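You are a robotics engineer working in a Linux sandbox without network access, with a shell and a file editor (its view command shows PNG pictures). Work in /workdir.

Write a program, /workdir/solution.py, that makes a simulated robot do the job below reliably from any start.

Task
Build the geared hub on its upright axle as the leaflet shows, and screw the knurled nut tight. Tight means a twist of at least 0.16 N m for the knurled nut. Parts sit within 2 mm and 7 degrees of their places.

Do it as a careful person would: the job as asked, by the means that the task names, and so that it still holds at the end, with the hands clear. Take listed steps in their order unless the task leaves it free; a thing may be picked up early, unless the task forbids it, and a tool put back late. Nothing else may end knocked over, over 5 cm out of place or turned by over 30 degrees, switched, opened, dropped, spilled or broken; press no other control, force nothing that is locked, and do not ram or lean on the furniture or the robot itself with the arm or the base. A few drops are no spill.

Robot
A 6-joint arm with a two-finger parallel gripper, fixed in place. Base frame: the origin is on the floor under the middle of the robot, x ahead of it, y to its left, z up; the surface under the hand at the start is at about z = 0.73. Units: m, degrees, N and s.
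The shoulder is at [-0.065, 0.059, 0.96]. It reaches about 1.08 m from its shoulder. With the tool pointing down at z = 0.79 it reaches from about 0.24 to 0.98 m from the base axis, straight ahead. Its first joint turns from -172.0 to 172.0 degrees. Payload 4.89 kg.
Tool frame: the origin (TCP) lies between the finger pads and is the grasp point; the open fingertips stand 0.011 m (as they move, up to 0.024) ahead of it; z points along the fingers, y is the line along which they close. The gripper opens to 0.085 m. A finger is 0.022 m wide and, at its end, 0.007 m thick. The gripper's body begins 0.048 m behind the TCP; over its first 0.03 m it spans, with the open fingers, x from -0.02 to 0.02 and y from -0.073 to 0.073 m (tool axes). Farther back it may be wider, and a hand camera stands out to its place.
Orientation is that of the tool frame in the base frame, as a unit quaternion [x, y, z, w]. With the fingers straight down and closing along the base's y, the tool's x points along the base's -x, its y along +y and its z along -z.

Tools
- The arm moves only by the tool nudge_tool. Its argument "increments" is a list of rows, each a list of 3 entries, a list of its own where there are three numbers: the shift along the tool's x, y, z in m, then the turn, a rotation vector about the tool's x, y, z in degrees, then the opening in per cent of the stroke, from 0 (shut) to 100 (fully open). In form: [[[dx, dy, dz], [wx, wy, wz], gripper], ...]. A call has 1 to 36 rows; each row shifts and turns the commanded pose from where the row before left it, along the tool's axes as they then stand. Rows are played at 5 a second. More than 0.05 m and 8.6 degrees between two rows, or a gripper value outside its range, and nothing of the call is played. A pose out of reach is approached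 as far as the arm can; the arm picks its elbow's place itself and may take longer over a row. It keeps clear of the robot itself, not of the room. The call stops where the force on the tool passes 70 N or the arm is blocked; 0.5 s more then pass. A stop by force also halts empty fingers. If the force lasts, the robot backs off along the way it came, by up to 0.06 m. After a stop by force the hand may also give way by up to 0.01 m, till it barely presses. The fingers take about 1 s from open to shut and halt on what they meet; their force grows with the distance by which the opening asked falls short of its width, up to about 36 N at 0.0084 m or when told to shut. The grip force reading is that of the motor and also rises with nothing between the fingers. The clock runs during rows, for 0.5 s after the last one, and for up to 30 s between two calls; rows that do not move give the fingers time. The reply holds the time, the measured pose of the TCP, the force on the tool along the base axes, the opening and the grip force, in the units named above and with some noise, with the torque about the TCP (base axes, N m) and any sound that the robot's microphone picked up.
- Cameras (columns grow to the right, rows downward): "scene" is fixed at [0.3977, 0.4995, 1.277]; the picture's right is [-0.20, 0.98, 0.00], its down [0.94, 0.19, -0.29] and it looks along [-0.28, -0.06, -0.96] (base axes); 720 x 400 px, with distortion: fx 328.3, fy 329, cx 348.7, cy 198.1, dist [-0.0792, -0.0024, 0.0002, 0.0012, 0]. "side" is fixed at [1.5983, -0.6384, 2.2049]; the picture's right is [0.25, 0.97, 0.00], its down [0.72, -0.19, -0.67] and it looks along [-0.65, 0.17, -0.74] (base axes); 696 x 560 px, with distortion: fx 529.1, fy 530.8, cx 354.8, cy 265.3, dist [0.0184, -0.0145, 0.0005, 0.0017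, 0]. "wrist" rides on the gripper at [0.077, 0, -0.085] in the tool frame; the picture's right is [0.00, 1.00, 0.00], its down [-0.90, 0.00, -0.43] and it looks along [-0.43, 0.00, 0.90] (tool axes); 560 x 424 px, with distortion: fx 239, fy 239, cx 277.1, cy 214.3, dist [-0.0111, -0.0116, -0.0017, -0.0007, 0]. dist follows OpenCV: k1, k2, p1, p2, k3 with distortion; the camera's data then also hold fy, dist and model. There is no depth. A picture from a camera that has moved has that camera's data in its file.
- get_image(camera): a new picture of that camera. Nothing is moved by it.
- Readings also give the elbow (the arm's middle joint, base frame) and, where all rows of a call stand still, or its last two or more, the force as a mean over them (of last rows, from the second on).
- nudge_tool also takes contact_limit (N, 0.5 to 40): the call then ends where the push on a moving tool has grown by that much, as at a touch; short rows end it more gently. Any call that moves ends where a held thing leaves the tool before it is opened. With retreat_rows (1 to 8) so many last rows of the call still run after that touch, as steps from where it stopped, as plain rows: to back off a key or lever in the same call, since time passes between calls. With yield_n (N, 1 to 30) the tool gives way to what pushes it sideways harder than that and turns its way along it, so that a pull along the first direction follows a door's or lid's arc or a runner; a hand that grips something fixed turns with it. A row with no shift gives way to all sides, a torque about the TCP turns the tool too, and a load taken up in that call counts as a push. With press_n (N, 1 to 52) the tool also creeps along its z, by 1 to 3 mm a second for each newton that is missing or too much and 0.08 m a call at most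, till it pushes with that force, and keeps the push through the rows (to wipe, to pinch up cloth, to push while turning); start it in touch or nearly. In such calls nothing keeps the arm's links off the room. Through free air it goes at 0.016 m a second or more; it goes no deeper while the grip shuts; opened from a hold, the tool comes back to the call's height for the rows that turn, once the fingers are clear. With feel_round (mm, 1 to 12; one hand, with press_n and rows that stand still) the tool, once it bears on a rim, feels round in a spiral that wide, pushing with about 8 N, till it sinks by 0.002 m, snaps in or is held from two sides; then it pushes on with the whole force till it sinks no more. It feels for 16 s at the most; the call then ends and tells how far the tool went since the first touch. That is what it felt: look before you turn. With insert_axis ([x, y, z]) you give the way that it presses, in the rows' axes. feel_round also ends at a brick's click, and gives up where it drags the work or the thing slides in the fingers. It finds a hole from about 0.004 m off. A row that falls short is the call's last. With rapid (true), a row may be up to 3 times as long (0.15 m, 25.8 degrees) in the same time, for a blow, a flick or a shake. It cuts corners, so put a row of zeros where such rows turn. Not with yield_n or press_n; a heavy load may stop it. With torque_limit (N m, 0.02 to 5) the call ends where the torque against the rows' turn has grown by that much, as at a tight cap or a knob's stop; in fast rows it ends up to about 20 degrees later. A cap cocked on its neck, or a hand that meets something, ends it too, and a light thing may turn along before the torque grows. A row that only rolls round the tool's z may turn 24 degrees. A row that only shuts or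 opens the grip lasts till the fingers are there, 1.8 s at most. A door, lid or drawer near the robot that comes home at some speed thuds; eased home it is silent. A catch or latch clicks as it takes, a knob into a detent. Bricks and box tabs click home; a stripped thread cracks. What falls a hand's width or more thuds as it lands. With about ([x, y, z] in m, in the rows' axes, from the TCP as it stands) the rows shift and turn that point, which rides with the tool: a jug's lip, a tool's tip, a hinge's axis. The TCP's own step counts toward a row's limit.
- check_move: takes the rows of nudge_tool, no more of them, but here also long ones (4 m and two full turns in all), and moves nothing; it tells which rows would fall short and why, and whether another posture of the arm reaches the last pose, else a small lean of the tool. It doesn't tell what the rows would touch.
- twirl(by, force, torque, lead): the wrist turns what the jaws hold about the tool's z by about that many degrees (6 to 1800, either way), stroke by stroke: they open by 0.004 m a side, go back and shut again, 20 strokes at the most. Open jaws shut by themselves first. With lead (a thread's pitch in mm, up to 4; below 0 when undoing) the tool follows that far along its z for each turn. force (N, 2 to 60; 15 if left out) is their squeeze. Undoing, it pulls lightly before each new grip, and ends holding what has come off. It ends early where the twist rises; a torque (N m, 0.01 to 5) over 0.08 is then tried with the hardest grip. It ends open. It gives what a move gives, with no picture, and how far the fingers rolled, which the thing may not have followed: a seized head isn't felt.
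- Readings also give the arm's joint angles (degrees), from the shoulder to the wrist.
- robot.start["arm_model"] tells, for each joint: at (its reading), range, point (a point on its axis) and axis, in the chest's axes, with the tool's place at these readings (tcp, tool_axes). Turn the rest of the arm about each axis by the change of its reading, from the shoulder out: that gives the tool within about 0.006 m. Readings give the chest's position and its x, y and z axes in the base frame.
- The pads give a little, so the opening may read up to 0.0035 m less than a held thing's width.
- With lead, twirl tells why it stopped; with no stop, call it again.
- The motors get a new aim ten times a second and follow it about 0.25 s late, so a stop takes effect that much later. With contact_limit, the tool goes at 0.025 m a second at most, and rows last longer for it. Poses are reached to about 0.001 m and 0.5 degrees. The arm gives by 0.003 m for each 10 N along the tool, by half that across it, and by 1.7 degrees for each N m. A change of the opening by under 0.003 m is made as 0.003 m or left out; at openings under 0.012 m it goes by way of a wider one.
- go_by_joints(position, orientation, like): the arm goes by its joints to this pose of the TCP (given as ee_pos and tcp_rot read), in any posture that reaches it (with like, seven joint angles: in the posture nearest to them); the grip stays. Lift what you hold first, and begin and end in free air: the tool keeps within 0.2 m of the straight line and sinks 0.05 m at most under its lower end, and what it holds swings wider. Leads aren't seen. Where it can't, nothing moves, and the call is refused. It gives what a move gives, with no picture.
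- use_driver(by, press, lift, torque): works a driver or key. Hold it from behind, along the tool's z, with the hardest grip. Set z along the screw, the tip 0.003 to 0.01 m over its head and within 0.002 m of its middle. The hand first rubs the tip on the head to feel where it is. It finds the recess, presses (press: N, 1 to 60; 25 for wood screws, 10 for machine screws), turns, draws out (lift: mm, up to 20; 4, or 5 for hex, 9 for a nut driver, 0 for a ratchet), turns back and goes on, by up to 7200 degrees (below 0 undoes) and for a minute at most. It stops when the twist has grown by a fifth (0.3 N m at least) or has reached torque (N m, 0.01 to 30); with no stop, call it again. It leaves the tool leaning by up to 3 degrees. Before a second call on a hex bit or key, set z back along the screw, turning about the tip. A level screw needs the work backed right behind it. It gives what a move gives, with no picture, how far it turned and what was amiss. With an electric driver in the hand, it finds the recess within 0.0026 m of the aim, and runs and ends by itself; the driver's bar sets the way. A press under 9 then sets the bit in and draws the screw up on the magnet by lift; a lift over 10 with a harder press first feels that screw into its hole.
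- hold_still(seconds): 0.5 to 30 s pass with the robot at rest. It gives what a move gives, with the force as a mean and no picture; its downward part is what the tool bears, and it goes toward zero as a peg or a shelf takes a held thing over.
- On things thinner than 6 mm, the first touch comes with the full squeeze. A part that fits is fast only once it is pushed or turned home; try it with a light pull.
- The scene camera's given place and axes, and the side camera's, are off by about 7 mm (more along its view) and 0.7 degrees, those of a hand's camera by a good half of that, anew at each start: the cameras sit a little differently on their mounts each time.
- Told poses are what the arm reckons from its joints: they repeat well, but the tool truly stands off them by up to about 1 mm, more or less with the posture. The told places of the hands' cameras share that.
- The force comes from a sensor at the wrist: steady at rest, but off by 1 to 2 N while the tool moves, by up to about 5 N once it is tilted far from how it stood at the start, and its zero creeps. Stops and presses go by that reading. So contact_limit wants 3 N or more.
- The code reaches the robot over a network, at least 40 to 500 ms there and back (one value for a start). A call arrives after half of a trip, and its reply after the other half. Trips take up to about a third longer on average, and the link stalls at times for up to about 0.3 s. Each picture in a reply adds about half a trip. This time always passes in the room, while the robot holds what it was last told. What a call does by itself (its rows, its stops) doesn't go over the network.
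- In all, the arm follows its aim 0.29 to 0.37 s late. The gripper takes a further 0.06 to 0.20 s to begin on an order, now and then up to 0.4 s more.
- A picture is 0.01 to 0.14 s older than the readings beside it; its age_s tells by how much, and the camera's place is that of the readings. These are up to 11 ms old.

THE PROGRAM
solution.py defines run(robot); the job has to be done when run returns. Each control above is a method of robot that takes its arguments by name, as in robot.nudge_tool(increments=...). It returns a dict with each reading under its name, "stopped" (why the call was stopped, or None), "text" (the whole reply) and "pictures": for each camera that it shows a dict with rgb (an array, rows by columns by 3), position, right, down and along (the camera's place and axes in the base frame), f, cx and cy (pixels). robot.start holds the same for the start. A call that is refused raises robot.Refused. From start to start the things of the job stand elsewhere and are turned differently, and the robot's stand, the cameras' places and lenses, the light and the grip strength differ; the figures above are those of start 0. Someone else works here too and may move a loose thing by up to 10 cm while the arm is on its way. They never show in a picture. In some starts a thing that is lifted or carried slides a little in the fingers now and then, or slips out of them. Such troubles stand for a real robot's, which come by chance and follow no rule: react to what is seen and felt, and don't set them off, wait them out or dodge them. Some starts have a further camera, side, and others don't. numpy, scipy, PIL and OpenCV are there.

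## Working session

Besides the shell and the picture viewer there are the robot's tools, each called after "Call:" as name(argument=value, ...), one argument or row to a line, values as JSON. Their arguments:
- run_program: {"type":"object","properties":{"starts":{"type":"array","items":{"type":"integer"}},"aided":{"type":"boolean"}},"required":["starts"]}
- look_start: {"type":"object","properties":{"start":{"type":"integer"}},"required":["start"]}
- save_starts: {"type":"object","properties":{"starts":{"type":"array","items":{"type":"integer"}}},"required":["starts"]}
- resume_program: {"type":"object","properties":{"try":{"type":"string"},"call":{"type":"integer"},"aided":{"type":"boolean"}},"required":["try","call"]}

Start 0 reads:
clock: 0.0
ee_pos: [0.1318, 0.464, 1.0399]
tcp_rot: [0.001, 1.0, 0.0, 0.0]
force: [0.0, 0.0, 0.0]
moment: [0.0, 0.0, 0.0]
gripper_width: 0.0852
gripper_force: 0.1
joint angles: [64.6, -3.8, 0.0, 108.9, 105.1, 90.0, 64.7]
elbow: [0.0419, -0.0221, 1.384]
chest position: [-0.0, -0.0, 0.96]
chest axes: [[1.0, -0.0004, 0.0], [0.0004, 1.0, 0.0], [0.0, 0.0, 1.0]]
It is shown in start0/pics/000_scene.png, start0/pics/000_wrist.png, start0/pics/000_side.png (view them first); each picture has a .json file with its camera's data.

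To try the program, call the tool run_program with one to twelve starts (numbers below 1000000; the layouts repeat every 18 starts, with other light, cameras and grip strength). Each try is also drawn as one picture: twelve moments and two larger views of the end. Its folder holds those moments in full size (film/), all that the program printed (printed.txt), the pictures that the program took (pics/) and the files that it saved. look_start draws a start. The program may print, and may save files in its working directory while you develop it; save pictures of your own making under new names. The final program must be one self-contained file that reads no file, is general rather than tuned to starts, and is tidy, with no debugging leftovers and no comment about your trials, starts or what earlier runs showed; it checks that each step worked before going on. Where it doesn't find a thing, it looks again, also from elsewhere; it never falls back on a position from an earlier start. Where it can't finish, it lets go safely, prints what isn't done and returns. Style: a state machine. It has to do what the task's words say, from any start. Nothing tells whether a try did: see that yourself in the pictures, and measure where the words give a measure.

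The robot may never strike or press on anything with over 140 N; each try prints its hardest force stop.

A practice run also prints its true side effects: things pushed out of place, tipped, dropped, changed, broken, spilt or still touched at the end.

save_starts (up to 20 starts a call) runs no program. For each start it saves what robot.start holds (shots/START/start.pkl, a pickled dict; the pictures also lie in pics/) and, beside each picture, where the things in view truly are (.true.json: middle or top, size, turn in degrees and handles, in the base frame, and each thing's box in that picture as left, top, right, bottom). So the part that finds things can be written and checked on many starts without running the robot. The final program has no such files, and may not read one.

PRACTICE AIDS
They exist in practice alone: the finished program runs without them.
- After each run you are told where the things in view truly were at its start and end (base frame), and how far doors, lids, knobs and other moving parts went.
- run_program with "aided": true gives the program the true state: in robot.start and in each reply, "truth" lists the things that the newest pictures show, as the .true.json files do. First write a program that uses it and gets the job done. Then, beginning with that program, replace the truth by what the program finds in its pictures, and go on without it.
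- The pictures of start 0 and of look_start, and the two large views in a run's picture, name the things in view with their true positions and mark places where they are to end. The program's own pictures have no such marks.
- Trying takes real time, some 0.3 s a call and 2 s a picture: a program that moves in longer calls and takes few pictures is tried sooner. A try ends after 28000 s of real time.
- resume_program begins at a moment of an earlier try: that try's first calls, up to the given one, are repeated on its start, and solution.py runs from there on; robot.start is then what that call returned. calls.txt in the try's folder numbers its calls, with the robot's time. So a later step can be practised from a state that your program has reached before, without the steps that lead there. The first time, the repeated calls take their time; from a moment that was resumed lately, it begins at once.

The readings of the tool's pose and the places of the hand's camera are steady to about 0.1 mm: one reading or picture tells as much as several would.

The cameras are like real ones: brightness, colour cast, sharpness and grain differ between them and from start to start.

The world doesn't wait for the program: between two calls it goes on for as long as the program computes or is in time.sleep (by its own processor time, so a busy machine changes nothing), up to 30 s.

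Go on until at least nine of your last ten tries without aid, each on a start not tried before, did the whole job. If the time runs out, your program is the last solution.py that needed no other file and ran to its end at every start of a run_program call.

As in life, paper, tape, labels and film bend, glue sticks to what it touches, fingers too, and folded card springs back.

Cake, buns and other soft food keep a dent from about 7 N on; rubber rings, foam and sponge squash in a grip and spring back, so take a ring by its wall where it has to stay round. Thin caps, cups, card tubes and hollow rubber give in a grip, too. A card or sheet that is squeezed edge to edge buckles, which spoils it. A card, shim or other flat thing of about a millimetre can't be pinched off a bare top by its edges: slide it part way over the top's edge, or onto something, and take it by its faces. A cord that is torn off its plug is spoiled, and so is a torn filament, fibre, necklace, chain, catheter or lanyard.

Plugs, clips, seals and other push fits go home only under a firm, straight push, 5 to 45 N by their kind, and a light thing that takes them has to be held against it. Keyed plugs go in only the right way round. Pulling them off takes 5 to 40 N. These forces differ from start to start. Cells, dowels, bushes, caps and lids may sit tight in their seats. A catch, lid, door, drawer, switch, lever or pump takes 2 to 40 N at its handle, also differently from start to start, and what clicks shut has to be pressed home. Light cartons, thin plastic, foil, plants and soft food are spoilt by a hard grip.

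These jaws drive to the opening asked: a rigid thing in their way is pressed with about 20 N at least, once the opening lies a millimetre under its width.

```bash
cd /workdir; ls -laR . | head -50; cat start0/pics/*.json; nproc; free -g; python3 -c "import cv2, scipy, numpy; print(cv2.__version__, scipy.__version__, numpy.__version__)"
```

```text
.:
total 16
drwxr-xr-x  4 agent agent 4096 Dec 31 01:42 .
drwxr-xr-x 22 root  root  4096 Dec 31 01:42 ..
drwxr-xr-x  2 agent agent 4096 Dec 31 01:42 pics
drwxr-xr-x  3 agent agent 4096 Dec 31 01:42 start0

./pics:
total 8
drwxr-xr-x 2 agent agent 4096 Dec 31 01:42 .
drwxr-xr-x 4 agent agent 4096 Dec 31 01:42 ..

./start0:
total 12
drwxr-xr-x 3 agent agent 4096 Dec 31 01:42 .
drwxr-xr-x 4 agent agent 4096 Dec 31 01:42 ..
drwxr-xr-x 2 agent agent 4096 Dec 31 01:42 pics

./start0/pics:
total 1332
drwxr-xr-x 2 agent agent   4096 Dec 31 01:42 .
drwxr-xr-x 3 agent agent   4096 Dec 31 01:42 ..
-rw-r--r-- 1 agent agent    276 Jan  1  1970 000_scene.json
-rw-r--r-- 1 agent agent 429774 Jan  1  1970 000_scene.png
-rw-r--r-- 1 agent agent    276 Jan  1  1970 000_side.json
-rw-r--r-- 1 agent agent 580530 Jan  1  1970 000_side.png
-rw-r--r-- 1 agent agent    277 Jan  1  1970 000_wrist.json
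-rw-r--r-- 1 agent agent 329452 Jan  1  1970 000_wrist.png
{"position": [0.3977, 0.4995, 1.277], "right": [-0.2025, 0.9793, 0.0], "down": [0.9371, 0.1938, -0.2903], "along": [-0.2843, -0.0588, -0.9569], "f": 328.3, "cx": 348.7, "cy": 198.1, "fy": 329.0, "dist": [-0.0792, -0.0024, 0.0002, 0.0012, 0], "model": "radial", "age_s": 0.034}{"position": [1.5983, -0.6384, 2.2049], "right": [0.2544, 0.9671, 0.0], "down": [0.7174, -0.1887, -0.6706], "along": [-0.6486, 0.1706, -0.7418], "f": 529.1, "cx": 354.8, "cy": 265.3, "fy": 530.8, "dist": [0.0184, -0.0145, 0.0005, 0.0017, 0], "model": "radial", "age_s": 0.077}{"position": [0.0553, 0.4648, 1.1241], "right": [0.0029, 1.0, -0.0007], "down": [0.9029, -0.0023, 0.4299], "along": [0.4299, -0.0019, -0.9029], "f": 239.0, "cx": 277.1, "cy": 214.3, "fy": 239.0, "dist": [-0.0111, -0.0116, -0.0017, -0.0007, 0], "model": "radial", "age_s": 0.04}2
               total        used        free      shared  buff/cache   available
Mem:               3           0           3           0           0           3
Swap:              0           0           0
4.12.0 1.16.1 2.3.5
```

View /workdir/start0/pics/000_scene.png

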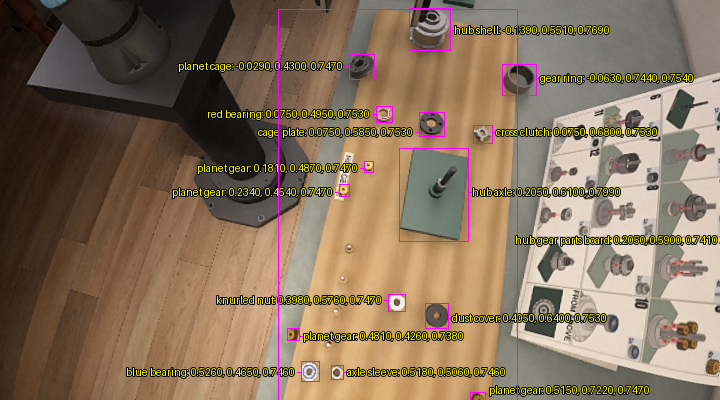

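View /workdir/start0/pics/000_wrist.png

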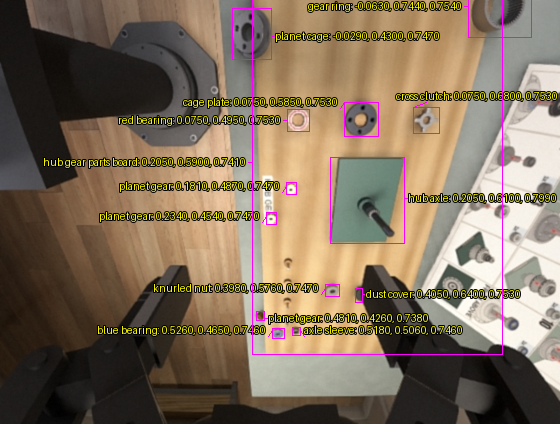

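View /workdir/start0/pics/000_side.png

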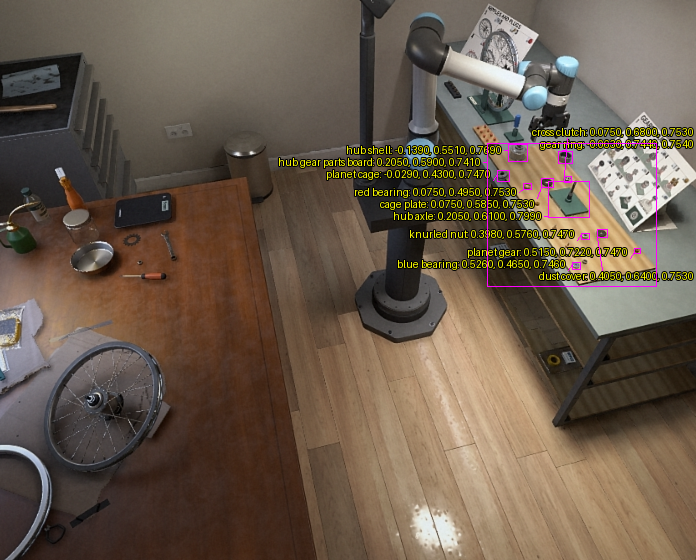

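Call:
save_starts(
  starts=[0,1,2,3,4,5,6,7,8,9,10,11,12,13,14,15,16,17],
)

```text
shots/0: start.pkl, pics/000_scene.true.json, pics/000_wrist.true.json, pics/000_side.true.json
shots/1: start.pkl, pics/000_scene.true.json, pics/000_wrist.true.json, pics/000_side.true.json
shots/2: start.pkl, pics/000_scene.true.json, pics/000_wrist.true.json, pics/000_side.true.json
shots/3: start.pkl, pics/000_scene.true.json, pics/000_wrist.true.json, pics/000_side.true.json
shots/4: start.pkl, pics/000_scene.true.json, pics/000_wrist.true.json, pics/000_side.true.json
shots/5: start.pkl, pics/000_scene.true.json, pics/000_wrist.true.json, pics/000_side.true.json
shots/6: start.pkl, pics/000_scene.true.json, pics/000_wrist.true.json, pics/000_side.true.json
shots/7: start.pkl, pics/000_scene.true.json, pics/000_wrist.true.json, pics/000_side.true.json
shots/8: start.pkl, pics/000_scene.true.json, pics/000_wrist.true.json, pics/000_side.true.json
shots/9: start.pkl, pics/000_scene.true.json, pics/000_wrist.true.json, pics/000_side.true.json
shots/10: start.pkl, pics/000_scene.true.json, pics/000_wrist.true.json, pics/000_side.true.json
shots/11: start.pkl, pics/000_scene.true.json, pics/000_wrist.true.json, pics/000_side.true.json
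shots/12: start.pkl, pics/000_scene.true.json, pics/000_wrist.true.json, pics/000_side.true.json
shots/13: start.pkl, pics/000_scene.true.json, pics/000_wrist.true.json, pics/000_side.true.json
shots/14: start.pkl, pics/000_scene.true.json, pics/000_wrist.true.json, pics/000_side.true.json
shots/15: start.pkl, pics/000_scene.true.json, pics/000_wrist.true.json, pics/000_side.true.json
shots/16: start.pkl, pics/000_scene.true.json, pics/000_wrist.true.json, pics/000_side.true.json
shots/17: start.pkl, pics/000_scene.true.json, pics/000_wrist.true.json, pics/000_side.true.json
```

```bash
cd /workdir; ls shots/0 shots/0/pics; python3 -c "
import json
d=json.load(open('shots/0/pics/000_scene.true.json'))
print(type(d))
for t in (d if isinstance(d,list) else d.items()): print(t)
"; python3 -c "
import pickle
d=pickle.load(open('shots/0/start.pkl','rb'))
for k,v in d.items():
    if k=='pictures':
        for c,p in v.items(): print(c,{kk:(vv if kk!='rgb' else vv.shape) for kk,vv in p.items()})
    else: print(k,v)
"
```

```text
shots/0:
pics
start.pkl

shots/0/pics:
000_scene.json
000_scene.png
000_scene.true.json
000_side.json
000_side.png
000_side.true.json
000_wrist.json
000_wrist.png
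000_wrist.true.json
<class 'dict'>
('time_s', 0.0)
('things', [{'name': 'red bearing', 'centre': [0.075, 0.495, 0.753], 'size': [0.03, 0.03, 0.007], 'yaw': 0.0, 'tilt': 0, 'foot_top_z': [0.75, 0.757], 'box': [376, 106, 392, 122]}, {'name': 'planet cage', 'centre': [-0.029, 0.43, 0.747], 'size': [0.055, 0.055, 0.014], 'yaw': -112.0, 'tilt': 25, 'foot_top_z': [0.727, 0.768], 'box': [349, 54, 374, 79]}, {'name': 'planet gear', 'centre': [0.181, 0.487, 0.747], 'size': [0.015, 0.015, 0.01], 'yaw': -161.0, 'tilt': 0, 'foot_top_z': [0.742, 0.752], 'box': [364, 161, 373, 172]}, {'name': 'planet gear', 'centre': [0.234, 0.454, 0.747], 'size': [0.015, 0.015, 0.01], 'yaw': -157.0, 'tilt': 0, 'foot_top_z': [0.742, 0.752], 'box': [339, 184, 349, 196]}, {'name': 'planet gear', 'centre': [0.481, 0.426, 0.738], 'size': [0.015, 0.015, 0.01], 'yaw': -26.0, 'tilt': 36, 'foot_top_z': [0.728, 0.748], 'box': [287, 328, 299, 340]}, {'name': 'planet gear', 'centre': [0.515, 0.722, 0.747], 'size': [0.015, 0.015, 0.01], 'yaw': -18.0, 'tilt': 0, 'foot_top_z': [0.742, 0.752], 'box': [470, 392, 485, 407]}, {'name': 'cage plate', 'centre': [0.075, 0.585, 0.753], 'size': [0.044, 0.044, 0.007], 'yaw': 0.0, 'tilt': 0, 'foot_top_z': [0.75, 0.757], 'box': [419, 112, 444, 136]}, {'name': 'gear ring', 'centre': [-0.063, 0.744, 0.754], 'size': [0.055, 0.055, 0.024], 'yaw': 24.0, 'tilt': 0, 'foot_top_z': [0.742, 0.766], 'box': [502, 64, 536, 95]}, {'name': 'cross clutch', 'centre': [0.075, 0.68, 0.753], 'size': [0.034, 0.034, 0.007], 'yaw': 0.0, 'tilt': 0, 'foot_top_z': [0.75, 0.757], 'box': [473, 125, 492, 143]}, {'name': 'hub shell', 'centre': [-0.139, 0.551, 0.769], 'size': [0.075, 0.075, 0.055], 'yaw': -153.0, 'tilt': 0, 'foot_top_z': [0.742, 0.797], 'box': [409, 8, 450, 50]}, {'name': 'blue bearing', 'centre':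 [0.526, 0.465, 0.746], 'size': [0.026, 0.026, 0.008], 'yaw': -57.0, 'tilt': 0, 'foot_top_z': [0.742, 0.75], 'box': [301, 361, 319, 381]}, {'name': 'dust cover', 'centre': [0.405, 0.64, 0.753], 'size': [0.036, 0.036, 0.006], 'yaw': 0.0, 'tilt': 0, 'foot_top_z': [0.75, 0.756], 'box': [425, 303, 448, 328]}, {'name': 'axle sleeve', 'centre': [0.518, 0.506, 0.746], 'size': [0.017, 0.017, 0.009], 'yaw': -89.0, 'tilt': 0, 'foot_top_z': [0.742, 0.751], 'box': [331, 365, 343, 379]}, {'name': 'knurled nut', 'centre': [0.398, 0.576, 0.747], 'size': [0.026, 0.026, 0.01], 'yaw': 168.0, 'tilt': 0, 'foot_top_z': [0.742, 0.752], 'box': [388, 294, 405, 311]}, {'name': 'hub axle', 'centre': [0.205, 0.61, 0.799], 'size': [0.15, 0.1, 0.115], 'yaw': 0.0, 'tilt': 0, 'foot_top_z': [0.742, 0.857], 'box': [399, 148, 468, 241]}, {'name': 'hub gear parts board', 'centre': [0.205, 0.59, 0.741], 'size': [0.8, 0.31, 0.022], 'yaw': 0.0, 'tilt': 0, 'foot_top_z': [0.73, 0.752], 'box': [278, 9, 517, 466]}])
stopped None
text clock: 0.0
ee_pos: [0.1318, 0.464, 1.0399]
tcp_rot: [0.001, 1.0, 0.0, 0.0]
force: [0.0, 0.0, 0.0]
moment: [0.0, 0.0, 0.0]
gripper_width: 0.0852
gripper_force: 0.1
joint angles: [64.6, -3.8, 0.0, 108.9, 105.1, 90.0, 64.7]
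elbow: [0.0419, -0.0221, 1.384]
chest position: [-0.0, -0.0, 0.96]
chest axes: [[1.0, -0.0004, 0.0], [0.0004, 1.0, 0.0], [0.0, 0.0, 1.0]]
clock 0.0
ee_pos [0.1318, 0.464, 1.0399]
tcp_rot [0.001, 1.0, 0.0, 0.0]
force [0.0, 0.0, 0.0]
moment [0.0, 0.0, 0.0]
gripper_width 0.0852
gripper_force 0.1
joint angles [64.6, -3.8, 0.0, 108.9, 105.1, 90.0, 64.7]
elbow [0.0419, -0.0221, 1.384]
chest position [-0.0, -0.0, 0.96]
chest axes [[1.0, -0.0004, 0.0], [0.0004, 1.0, 0.0], [0.0, 0.0, 1.0]]
scene {'position': array([0.3977, 0.4995, 1.277 ]), 'right': array([-0.2025,  0.9793,  0.    ]), 'down': array([ 0.9371,  0.1938, -0.2903]), 'along': array([-0.2843, -0.0588, -0.9569]), 'f': 328.3, 'cx': 348.7, 'cy': 198.1, 'fy': 329.0, 'dist': array([-0.0792, -0.0024,  0.0002,  0.0012,  0.    ]), 'model': 'radial', 'age_s': 0.034, 'rgb': (400, 720, 3)}
wrist {'position': array([0.0553, 0.4648, 1.1241]), 'right': array([ 2.9e-03,  1.0e+00, -7.0e-04]), 'down': array([ 0.9029, -0.0023,  0.4299]), 'along': array([ 0.4299, -0.0019, -0.9029]), 'f': 239.0, 'cx': 277.1, 'cy': 214.3, 'fy': 239.0, 'dist': array([-0.0111, -0.0116, -0.0017, -0.0007,  0.    ]), 'model': 'radial', 'age_s': 0.04, 'rgb': (424, 560, 3)}
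side {'position': array([ 1.5983, -0.6384,  2.2049]), 'right': array([0.2544, 0.9671, 0.    ]), 'down': array([ 0.7174, -0.1887, -0.6706]), 'along': array([-0.6486,  0.1706, -0.7418]), 'f': 529.1, 'cx': 354.8, 'cy': 265.3, 'fy': 530.8, 'dist': array([ 0.0184, -0.0145,  0.0005,  0.0017,  0.    ]), 'model': 'radial', 'age_s': 0.077, 'rgb': (560, 696, 3)}
arm_model {'at': [64.64, -3.79, 0.0, 108.9, 105.06, 89.98, 64.72], 'range': [[-170.0, 170.0], [-95.0, 112.0], [0.0, 0.0], [2.0, 164.0], [-66.0, 273.0], [-170.0, 170.0], [-175.0, 175.0]], 'point': [[0.06, 0.0, 0.0], [-0.0647, 0.0591, 0.0], [-0.0647, 0.0591, 0.0], [0.0416, -0.0224, 0.4241], [0.2037, 0.3196, 0.3219], [0.0889, 0.374, 0.3219], [0.1317, 0.4643, 0.2218]], 'axis': [[0.0, 0.0, 1.0], [-0.9037, 0.4282, 0.0], [0.0, 0.0, 0.0], [-0.9037, 0.4282, 0.0], [0.9037, -0.4282, 0.0], [-0.4282, -0.9037, 0.0008], [-0.0006, -0.0006, -1.0]], 'slides': [False, False, False, False, False, False, False], 'tcp': [0.1316, 0.4642, 0.0798], 'tool_axes': [[-1.0, 0.0014, 0.0006], [0.0014, 1.0, -0.0006], [-0.0006, -0.0006, -1.0]]}
```

```bash
cd /workdir; cat > util.py <<'E'
import cv2, numpy as np, json, glob, pickle
def montage(ims, cols, path=None):
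    h=max(i.shape[0] for i in ims); w=max(i.shape[1] for i in ims)
    rows=(len(ims)+cols-1)//cols
    M=np.zeros((rows*h,cols*w,3),np.uint8)
    for k,i in enumerate(ims):
        if i.ndim==2: i=np.dstack([i]*3)
        M[k//cols*h:k//cols*h+i.shape[0],k%cols*w:k%cols*w+i.shape[1]]=i
    if path: cv2.imwrite(path,M)
    return M
E
python3 -c "
from util import *
ims=[]
for s in range(18):
    im=cv2.imread(f'shots/{s}/pics/000_scene.png'); print(s,im.shape, cv2.imread(f'shots/{s}/pics/000_wrist.png').shape); cv2.putText(im,str(s),(5,25),0,1,(0,255,255),2); ims.append(im)
montage(ims[:6],2,'m0.png');montage(ims[6:12],2,'m1.png');montage(ims[12:],2,'m2.png')
for s in range(18):
    d=pickle.load(open(f'shots/{s}/start.pkl','rb'))
    print('---',s,d['ee_pos'],d['tcp_rot'],d['joint angles'],list(d['pictures']), d['pictures']['scene']['position'],d['pictures']['scene']['f'],d['pictures']['wrist']['f'])
    T={}
    for c in ['scene','wrist','side']:
        try:
            for t in json.load(open(f'shots/{s}/pics/000_{c}.true.json'))['things']: T[(t['name'],tuple(t['centre']))]=t
        except FileNotFoundError: pass
    if s<6:
      for t in T.values(): print('  ',t['name'],t['centre'],t['size'],t['yaw'],t['tilt'])
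    else:
      print('   ',len(T),[(t['name'],t['centre'],t['tilt']) for t in T.values() if t['tilt'] or 'board' in t['name']])
"
```

```text
0 (400, 720, 3) (424, 560, 3)
1 (400, 720, 3) (424, 560, 3)
2 (400, 720, 3) (424, 560, 3)
3 (400, 720, 3) (424, 560, 3)
4 (400, 720, 3) (424, 560, 3)
5 (400, 720, 3) (424, 560, 3)
6 (400, 720, 3) (424, 560, 3)
7 (400, 720, 3) (424, 560, 3)
8 (400, 720, 3) (424, 560, 3)
9 (400, 720, 3) (424, 560, 3)
10 (400, 720, 3) (424, 560, 3)
11 (400, 720, 3) (424, 560, 3)
12 (400, 720, 3) (424, 560, 3)
13 (400, 720, 3) (424, 560, 3)
14 (400, 720, 3) (424, 560, 3)
15 (400, 720, 3) (424, 560, 3)
16 (400, 720, 3) (424, 560, 3)
17 (400, 720, 3) (424, 560, 3)
--- 0 [0.1318, 0.464, 1.0399] [0.001, 1.0, 0.0, 0.0] [64.6, -3.8, 0.0, 108.9, 105.1, 90.0, 64.7] ['scene', 'wrist', 'side'] [0.3977 0.4995 1.277 ] 328.3 239.0
   red bearing [0.075, 0.495, 0.753] [0.03, 0.03, 0.007] 0.0 0
   planet cage [-0.029, 0.43, 0.747] [0.055, 0.055, 0.014] -112.0 25
   planet gear [0.181, 0.487, 0.747] [0.015, 0.015, 0.01] -161.0 0
   planet gear [0.234, 0.454, 0.747] [0.015, 0.015, 0.01] -157.0 0
   planet gear [0.481, 0.426, 0.738] [0.015, 0.015, 0.01] -26.0 36
   planet gear [0.515, 0.722, 0.747] [0.015, 0.015, 0.01] -18.0 0
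   cage plate [0.075, 0.585, 0.753] [0.044, 0.044, 0.007] 0.0 0
   gear ring [-0.063, 0.744, 0.754] [0.055, 0.055, 0.024] 24.0 0
   cross clutch [0.075, 0.68, 0.753] [0.034, 0.034, 0.007] 0.0 0
   hub shell [-0.139, 0.551, 0.769] [0.075, 0.075, 0.055] -153.0 0
   blue bearing [0.526, 0.465, 0.746] [0.026, 0.026, 0.008] -57.0 0
   dust cover [0.405, 0.64, 0.753] [0.036, 0.036, 0.006] 0.0 0
   axle sleeve [0.518, 0.506, 0.746] [0.017, 0.017, 0.009] -89.0 0
   knurled nut [0.398, 0.576, 0.747] [0.026, 0.026, 0.01] 168.0 0
   hub axle [0.205, 0.61, 0.799] [0.15, 0.1, 0.115] 0.0 0
   hub gear parts board [0.205, 0.59, 0.741] [0.8, 0.31, 0.022] 0.0 0
--- 1 [0.35, 0.4487, 0.9971] [0.0, 1.0, 0.0, 0.0] [42.6, 7.1, 0.0, 104.3, 111.4, 90.0, 42.6] ['scene', 'wrist', 'side'] [ 0.4007 -0.6428  1.2811] 337.8 239.0
   red bearing [0.175, 0.695, 0.753] [0.03, 0.03, 0.007] 0.0 0
   planet cage [0.337, 0.681, 0.749] [0.055, 0.055, 0.014] 99.0 0
   planet pin [0.43, 0.685, 0.754] [0.005, 0.005, 0.024] 0.0 0
   planet gear [0.636, 0.622, 0.735] [0.015, 0.015, 0.01] -176.0 0
   planet pin [0.48, 0.685, 0.754] [0.005, 0.005, 0.024] 0.0 0
   planet gear [0.426, 0.811, 0.747] [0.015, 0.015, 0.01] 166.0 0
   planet pin [0.53, 0.685, 0.754] [0.005, 0.005, 0.024] 0.0 0
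   cage plate [0.175, 0.785, 0.753] [0.044, 0.044, 0.007] 0.0 0
   gear ring [0.061, 0.7, 0.754] [0.055, 0.055, 0.024] 117.0 0
   cross clutch [0.175, 0.88, 0.753] [0.034, 0.034, 0.007] 0.0 0
   hub shell [0.038, 0.882, 0.769] [0.075, 0.075, 0.055] -78.0 0
   blue bearing [0.25, 0.899, 0.746] [0.026, 0.026, 0.008] -125.0 0
   dust cover [0.505, 0.84, 0.753] [0.036, 0.036, 0.006] 0.0 0
   axle sleeve [0.605, 0.786, 0.746] [0.017, 0.017, 0.009] -9.0 0
   knurled nut [0.408, 0.929, 0.747] [0.026, 0.026, 0.01] -57.0 0
   hub gear parts board [0.305, 0.79, 0.741] [0.8, 0.31, 0.022] 0.0 0
--- 2 [0.0432, 0.4518, 1.0837] [0.0, 1.0, 0.001, 0.0] [74.9, -7.7, 0.0, 105.8, 98.3, 90.0, 74.9] ['scene', 'wrist', 'side'] [ 0.0485 -0.6418  1.4437] 382.2 239.0
   red bearing [0.075, 0.595, 0.753] [0.03, 0.03, 0.007] 0.0 0
   planet cage [0.15, 0.588, 0.749] [0.055, 0.055, 0.014] 126.0 0
   planet gear [0.394, 0.637, 0.747] [0.015, 0.015, 0.01] 50.0 0
   planet gear [0.44, 0.616, 0.747] [0.015, 0.015, 0.01] -14.0 0
   planet gear [0.319, 0.733, 0.747] [0.015, 0.015, 0.01] 99.0 0
   planet gear [0.575, 0.612, 0.747] [0.015, 0.015, 0.01] 129.0 0
   cage plate [0.075, 0.685, 0.753] [0.044, 0.044, 0.007] 0.0 0
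   gear ring [-0.009, 0.655, 0.754] [0.055, 0.055, 0.024] -84.0 0
   cross clutch [0.075, 0.78, 0.753] [0.034, 0.034, 0.007] 0.0 0
   hub shell [-0.071, 0.779, 0.769] [0.075, 0.075, 0.055] -4.0 0
   blue bearing [0.483, 0.557, 0.746] [0.026, 0.026, 0.008] -90.0 0
   dust cover [0.405, 0.74, 0.753] [0.036, 0.036, 0.006] 0.0 0
   axle sleeve [0.537, 0.667, 0.746] [0.017, 0.017, 0.009] -58.0 0
   knurled nut [0.531, 0.529, 0.742] [0.026, 0.026, 0.01] 42.0 47
   hub axle [0.205, 0.71, 0.799] [0.15, 0.1, 0.115] 0.0 0
--- 3 [0.4289, 0.3046, 1.0919] [0.0, 1.0, 0.0, 0.0] [23.3, -4.0, 0.0, 101.4, 97.4, 90.0, 23.3] ['scene', 'wrist', 'side'] [0.4003 0.6486 1.4369] 328.3 239.0
   red bearing [0.075, 0.595, 0.753] [0.03, 0.03, 0.007] 0.0 0
   planet cage [-0.116, 0.582, 0.749] [0.055, 0.055, 0.014] 87.0 0
   planet pin [0.33, 0.585, 0.754] [0.005, 0.005, 0.024] 0.0 0
   planet gear [0.478, 0.844, 0.747] [0.015, 0.015, 0.01] 119.0 0
   planet pin [0.38, 0.585, 0.754] [0.005, 0.005, 0.024] 0.0 0
   planet gear [0.358, 0.677, 0.747] [0.015, 0.015, 0.01] 34.0 0
   planet pin [0.43, 0.585, 0.754] [0.005, 0.005, 0.024] 0.0 0
   planet gear [0.263, 0.553, 0.747] [0.015, 0.015, 0.01] -5.0 0
   planet gear [0.536, 0.663, 0.747] [0.015, 0.015, 0.01] -44.0 0
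   cage plate [0.075, 0.685, 0.753] [0.044, 0.044, 0.007] 0.0 0
   gear ring [0.003, 0.608, 0.754] [0.055, 0.055, 0.024] 29.0 0
   cross clutch [0.075, 0.78, 0.753] [0.034, 0.034, 0.007] 0.0 0
   hub shell [-0.131, 0.709, 0.769] [0.075, 0.075, 0.055] -19.0 0
   blue bearing [0.453, 0.521, 0.734] [0.026, 0.026, 0.008] -38.0 0
   dust cover [0.405, 0.74, 0.753] [0.036, 0.036, 0.006] 0.0 0
   axle sleeve [0.539, 0.807, 0.746] [0.017, 0.017, 0.009] 0.0 0
--- 4 [-0.1807, 0.477, 1.0382] [0.0, 1.0, 0.0, -0.001] [102.2, 5.2, 0.0, 100.0, 105.2, 89.9, 102.2] ['scene', 'wrist', 'side'] [ 0.2173 -0.4931  1.4414] 354.4 239.0
   red bearing [0.025, 0.595, 0.753] [0.03, 0.03, 0.007] 0.0 0
   planet cage [-0.091, 0.524, 0.745] [0.055, 0.055, 0.014] 42.0 19
   planet gear [0.111, 0.548, 0.747] [0.015, 0.015, 0.01] -53.0 0
   planet gear [0.389, 0.626, 0.747] [0.015, 0.015, 0.01] 82.0 0
   planet gear [0.404, 0.838, 0.747] [0.015, 0.015, 0.01] 30.0 0
   planet gear [0.452, 0.775, 0.747] [0.015, 0.015, 0.01] 24.0 0
   cage plate [0.025, 0.685, 0.753] [0.044, 0.044, 0.007] 0.0 0
   gear ring [-0.05, 0.743, 0.754] [0.055, 0.055, 0.024] 85.0 0
   cross clutch [0.025, 0.78, 0.753] [0.034, 0.034, 0.007] 0.0 0
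   hub shell [-0.151, 0.709, 0.769] [0.075, 0.075, 0.055] 47.0 0
   blue bearing [0.148, 0.799, 0.746] [0.026, 0.026, 0.008] -86.0 0
   dust cover [0.355, 0.74, 0.753] [0.036, 0.036, 0.006] 0.0 0
   axle sleeve [0.501, 0.654, 0.746] [0.017, 0.017, 0.009] 58.0 0
   knurled nut [0.032, 0.736, 0.747] [0.026, 0.026, 0.01] -85.0 0
   rim plug [-0.326, 0.567, 0.752] [0.01, 0.01, 0.008] 0.0 0
   rim plug [-0.326, 0.603, 0.752] [0.01, 0.01, 0.008] 0.0 0
--- 5 [-0.0718, 0.4352, 1.0466] [0.0, 1.0, 0.002, 0.001] [89.7, -6.3, 0.0, 110.2, 104.0, 90.1, 89.7] ['scene', 'wrist', 'side'] [ 0.2211 -0.4944  1.4391] 346.5 239.0
   red bearing [0.075, 0.595, 0.753] [0.03, 0.03, 0.007] 0.0 0
   planet cage [-0.018, 0.53, 0.747] [0.055, 0.055, 0.014] 107.0 24
   planet gear [0.417, 0.562, 0.747] [0.015, 0.015, 0.01] 96.0 0
   planet gear [0.309, 0.525, 0.735] [0.015, 0.015, 0.01] -60.0 0
   planet gear [0.592, 0.632, 0.747] [0.015, 0.015, 0.01] 52.0 0
   cage plate [0.075, 0.685, 0.753] [0.044, 0.044, 0.007] 0.0 0
   gear ring [-0.209, 0.701, 0.75] [0.055, 0.055, 0.024] 177.0 19
   cross clutch [0.075, 0.78, 0.753] [0.034, 0.034, 0.007] 0.0 0
   hub shell [-0.068, 0.732, 0.769] [0.075, 0.075, 0.055] -63.0 0
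   blue bearing [0.346, 0.827, 0.746] [0.026, 0.026, 0.008] -22.0 0
   dust cover [0.405, 0.74, 0.753] [0.036, 0.036, 0.006] 0.0 0
   axle sleeve [0.578, 0.582, 0.746] [0.017, 0.017, 0.009] 138.0 0
   knurled nut [0.214, 0.593, 0.747] [0.026, 0.026, 0.01] -142.0 0
   rim plug [-0.276, 0.567, 0.752] [0.01, 0.01, 0.008] 0.0 0
   rim plug [-0.276, 0.603, 0.752] [0.01, 0.01, 0.008] 0.0 0
   blue nipple driver [-0.29, 0.708, 0.796] [0.024, 0.022, 0.108] 0.0 2
--- 6 [0.3617, 0.2359, 1.0656] [0.001, 1.0, 0.0, 0.001] [17.6, -17.8, 0.0, 116.1, 98.5, 90.0, 17.6] ['scene', 'wrist', 'side'] [0.0514 0.6475 1.4372] 328.3 239.0
    16 [('gear ring', [0.091, 0.477, 0.752], 23), ('blue bearing', [0.366, 0.474, 0.74], 33)]
--- 7 [0.1788, 0.5792, 1.0647] [0.001, 1.0, 0.0, -0.001] [65.3, 12.2, 0.0, 87.8, 100.1, 90.0, 65.4] ['scene', 'wrist', 'side'] [ 0.3973 -0.4936  1.4404] 334.5 239.0
    16 [('hub gear parts board', [0.255, 0.64, 0.741], 0)]
--- 8 [0.0729, 0.4667, 0.9973] [0.0, 1.0, 0.0, 0.0] [71.7, -2.3, 0.0, 114.0, 111.8, 90.0, 71.7] ['scene', 'wrist', 'side'] [0.3994 0.5043 1.4379] 335.2 239.0
    16 [('planet gear', [0.316, 0.569, 0.738], 90), ('hub gear parts board', [0.155, 0.74, 0.741], 0)]
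--- 9 [0.3624, 0.4057, 1.0393] [-0.001, 1.0, -0.001, 0.0] [38.0, 1.4, 0.0, 103.9, 105.2, 90.1, 37.9] ['scene', 'wrist', 'side'] [0.3997 0.6479 1.4369] 374.1 239.0
    16 [('planet gear', [0.478, 0.338, 0.738], 90), ('gear ring', [0.404, 0.407, 0.75], 20), ('hub gear parts board', [0.598, 0.449, 0.741], 0)]
--- 10 [0.2396, 0.3892, 1.0905] [0.0, 1.0, 0.0, 0.0] [47.0, -11.2, 0.0, 107.7, 96.5, 90.0, 47.0] ['scene', 'wrist', 'side'] [0.3988 0.4992 1.4369] 358.6 239.0
    16 [('blue bearing', [0.611, 0.428, 0.741], 41), ('hub gear parts board', [0.255, 0.59, 0.741], 0)]
--- 11 [0.1499, 0.5877, 1.0917] [0.001, 1.0, 0.0, 0.0] [68.3, 12.1, 0.0, 84.0, 96.1, 90.0, 68.3] ['scene', 'wrist', 'side'] [ 0.4029 -0.6439  1.4402] 356.6 239.0
    16 [('planet gear', [0.524, 0.464, 0.735], 180), ('hub gear parts board', [0.205, 0.64, 0.741], 0)]
--- 12 [-0.0674, 0.5559, 1.0884] [0.001, 1.0, 0.0, -0.001] [89.3, 8.9, 0.0, 88.4, 97.3, 89.9, 89.3] ['scene', 'wrist', 'side'] [0.2176 0.5024 1.4375] 328.3 239.0
    16 [('planet gear', [0.519, 0.48, 0.738], 90), ('blue nipple driver', [-0.24, 0.658, 0.796], 2)]
--- 13 [0.5221, 0.1129, 1.0906] [0.0, 1.0, 0.0, 0.0] [-2.6, -4.4, 0.0, 101.8, 97.4, 90.0, -2.7] ['scene', 'wrist', 'side'] [ 0.4017 -0.6422  1.4433] 350.6 239.0
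    16 [('hub gear parts board', [0.491, 0.343, 0.741], 0)]
--- 14 [0.5223, 0.2034, 1.0522] [0.0, 1.0, 0.0, 0.0] [8.4, 0.7, 0.0, 102.7, 103.4, 90.0, 8.4] ['scene', 'wrist', 'side'] [0.0539 0.6487 1.4378] 328.5 239.0
    16 []
--- 15 [0.5248, 0.2108, 1.031] [0.0, 1.0, 0.0, 0.0] [9.2, 2.3, 0.0, 104.3, 106.6, 90.0, 9.2] ['scene', 'wrist', 'side'] [0.051  0.6476 1.4371] 328.3 239.0
    16 [('planet gear', [0.435, 0.51, 0.735], 180)]
--- 16 [0.3764, 0.3393, 1.0015] [0.0, 1.0, 0.0, 0.0] [30.2, -2.9, 0.0, 114.0, 111.1, 90.0, 30.2] ['scene', 'wrist', 'side'] [0.0562 0.6506 1.2795] 360.0 239.0
    16 [('hub gear parts board', [0.598, 0.449, 0.741], 0)]
--- 17 [0.2902, 0.3601, 1.0443] [0.0, 1.0, 0.0, 0.001] [39.2, -10.2, 0.0, 113.8, 103.7, 90.0, 39.2] ['scene', 'wrist', 'side'] [0.0515 0.6486 1.437 ] 326.0 239.0
    14 [('planet cage', [0.035, 0.854, 0.746], 21), ('blue bearing', [0.402, 0.53, 0.742], 50)]
```

View /workdir/m0.png

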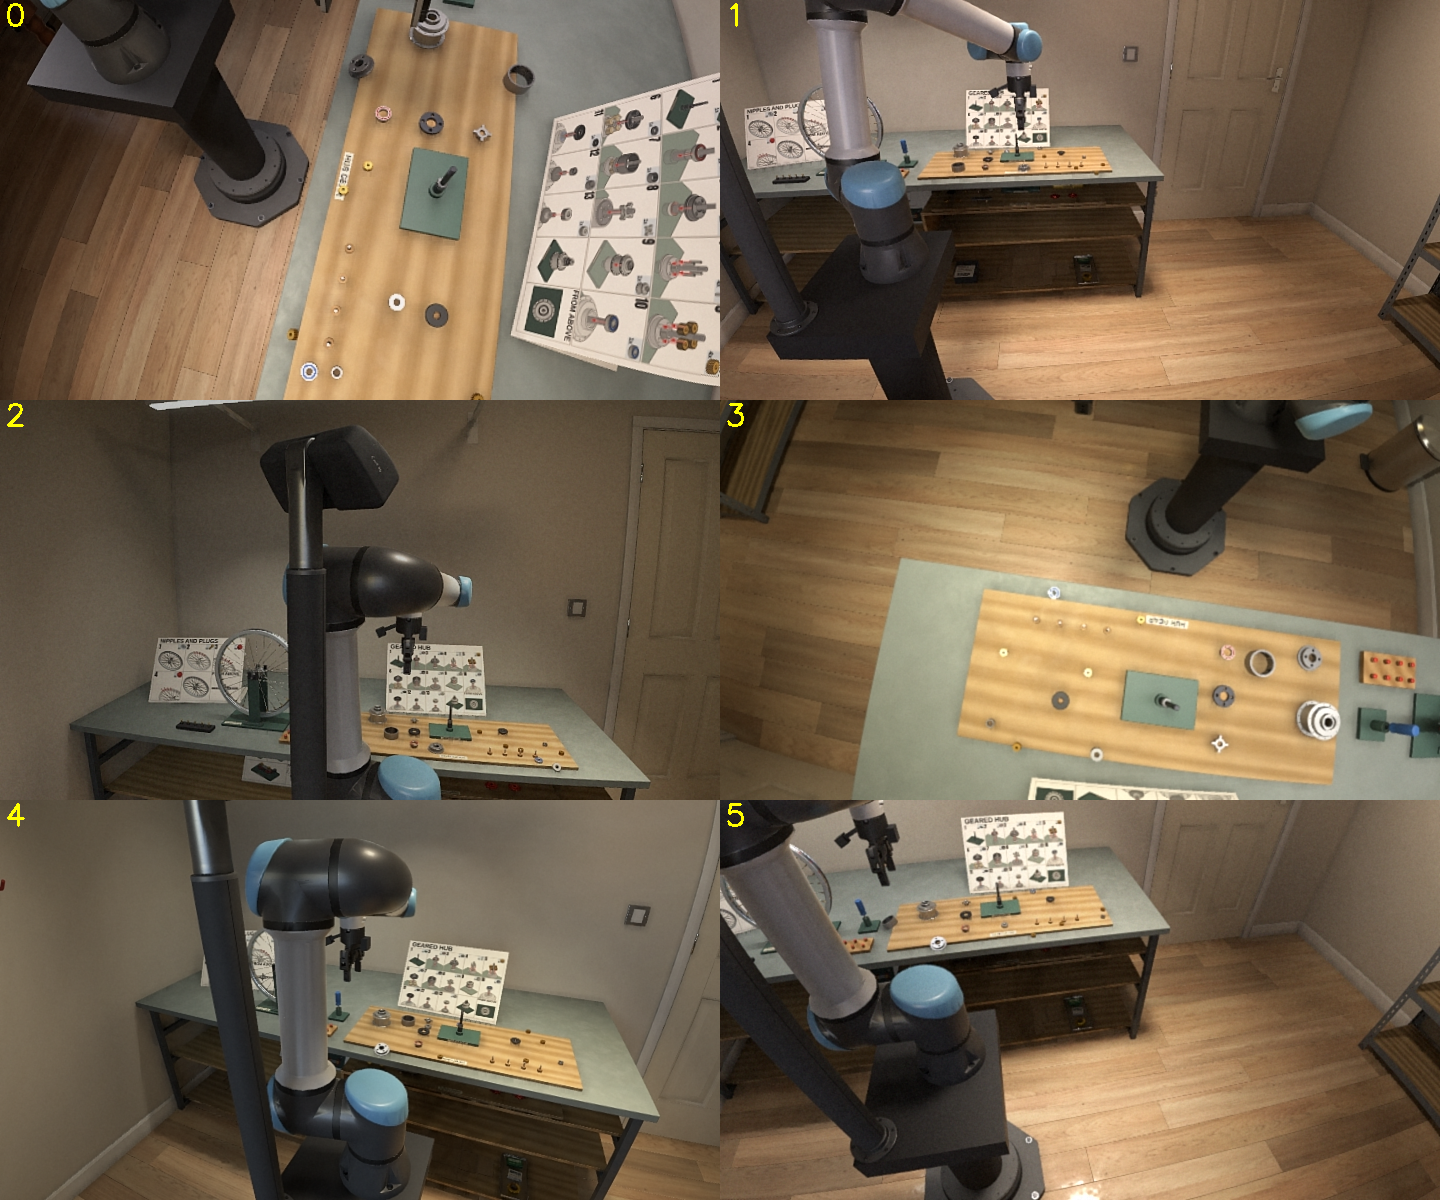

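View /workdir/m1.png

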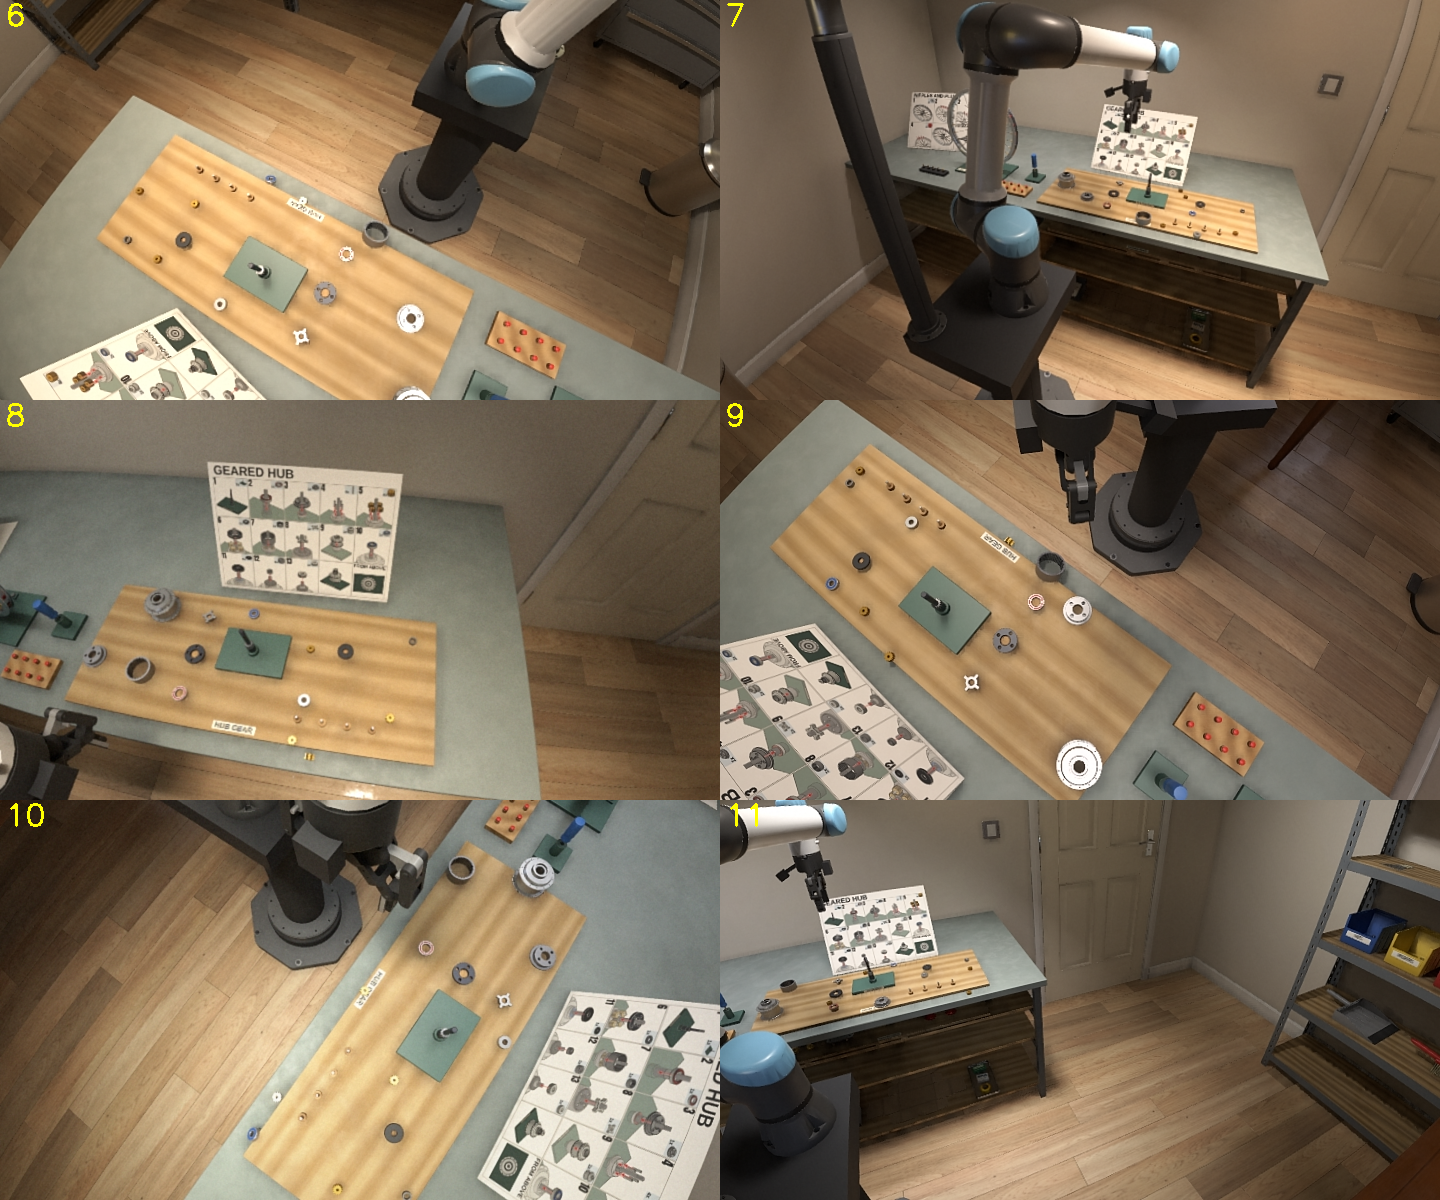

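```bash
cd /workdir; python3 -c "
from util import *
ims=[]
for s in range(18):
    im=cv2.imread(f'shots/{s}/pics/000_wrist.png'); cv2.putText(im,str(s),(5,25),0,1,(0,255,255),2); ims.append(im)
montage(ims[:9],3,'w0.png');montage(ims[9:],3,'w1.png')
"
```

```text
(no output)
```

View /workdir/w1.png

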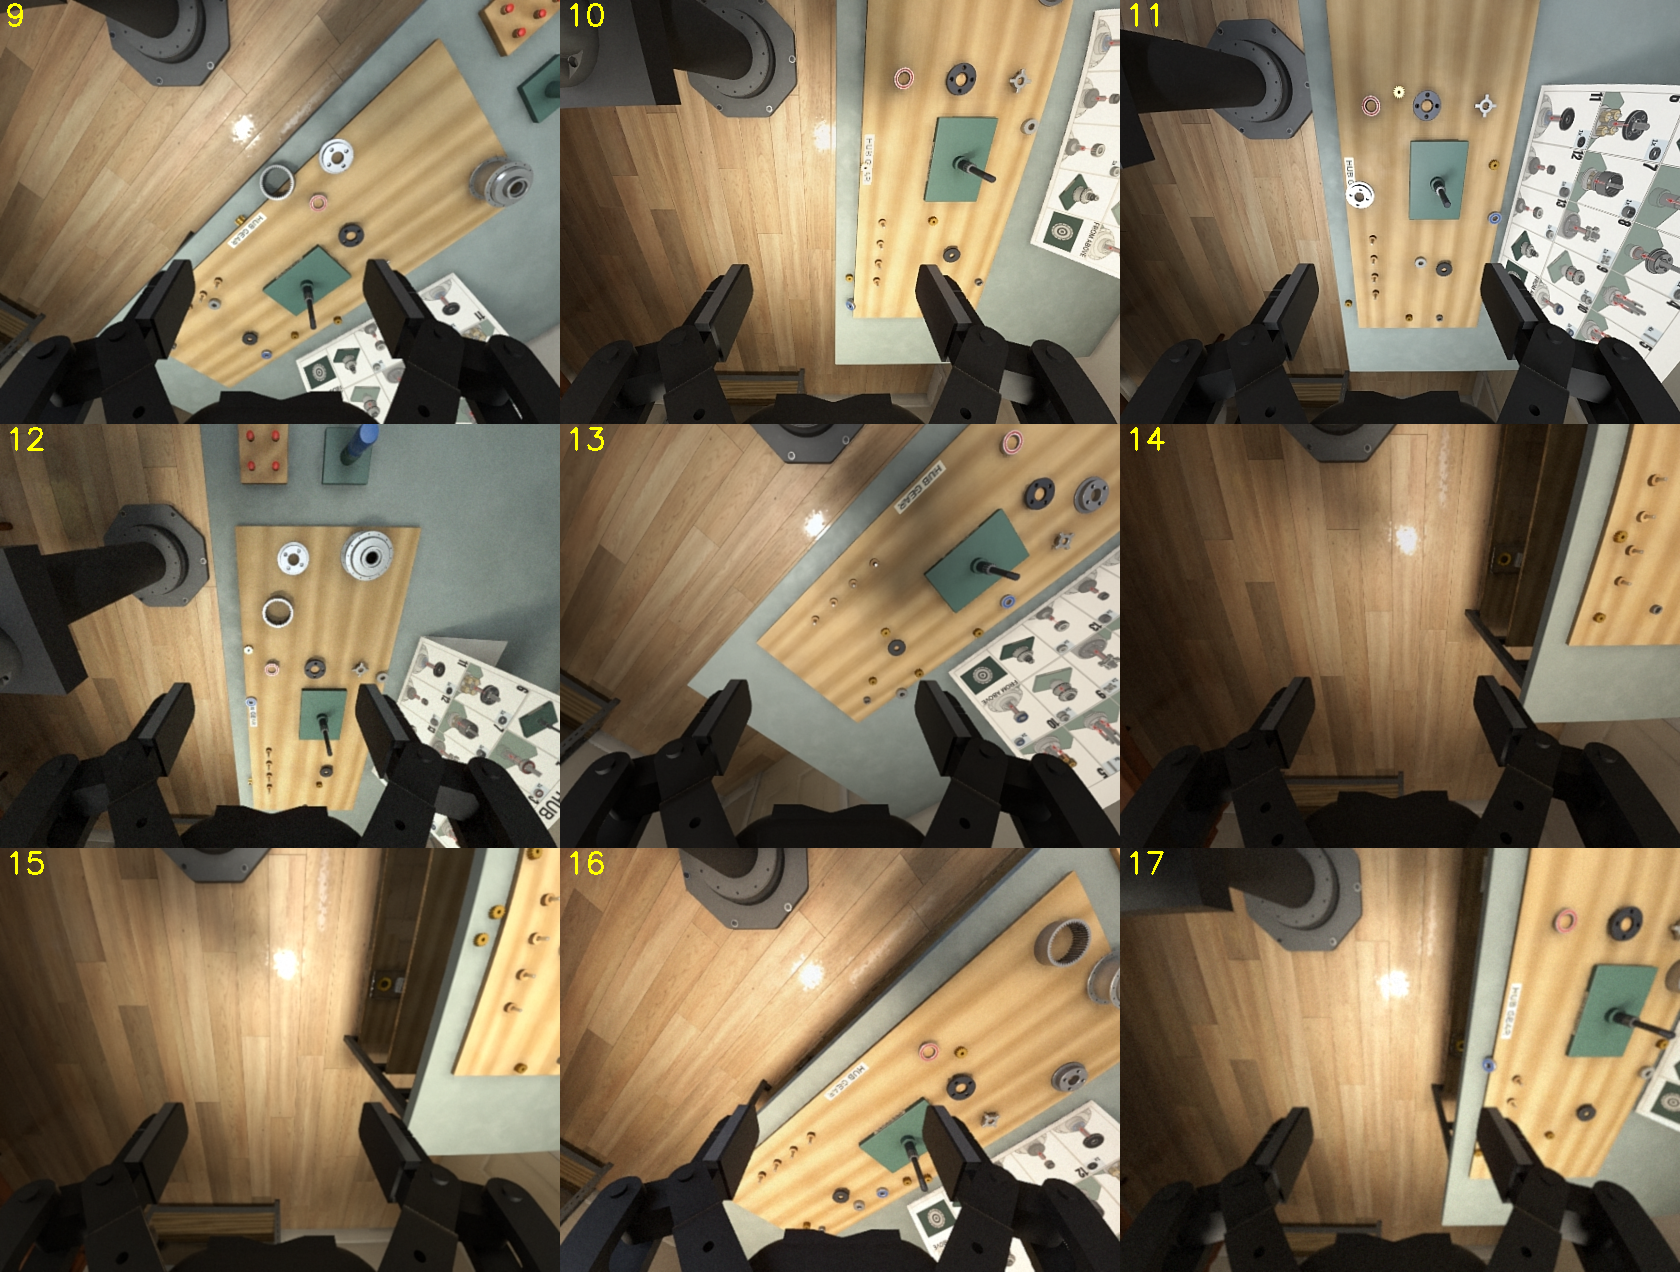

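Call:
look_start(
  start=8,
)

```text
clock: 0.0
ee_pos: [0.0729, 0.4667, 0.9973]
tcp_rot: [0.0, 1.0, 0.0, 0.0]
force: [0.0, 0.0, 0.0]
moment: [0.0, 0.0, 0.0]
gripper_width: 0.0851
gripper_force: 0.2
joint angles: [71.7, -2.3, 0.0, 114.0, 111.8, 90.0, 71.7]
elbow: [0.048, -0.014, 1.3853]
chest position: [-0.0001, -0.0001, 0.9599]
chest axes: [[1.0, 0.0, 0.0], [0.0, 1.0, 0.0], [0.0, 0.0, 1.0]]
pictures: runs/002_start8/pics/000_scene.png, runs/002_start8/pics/000_wrist.png, runs/002_start8/pics/000_side.png
```

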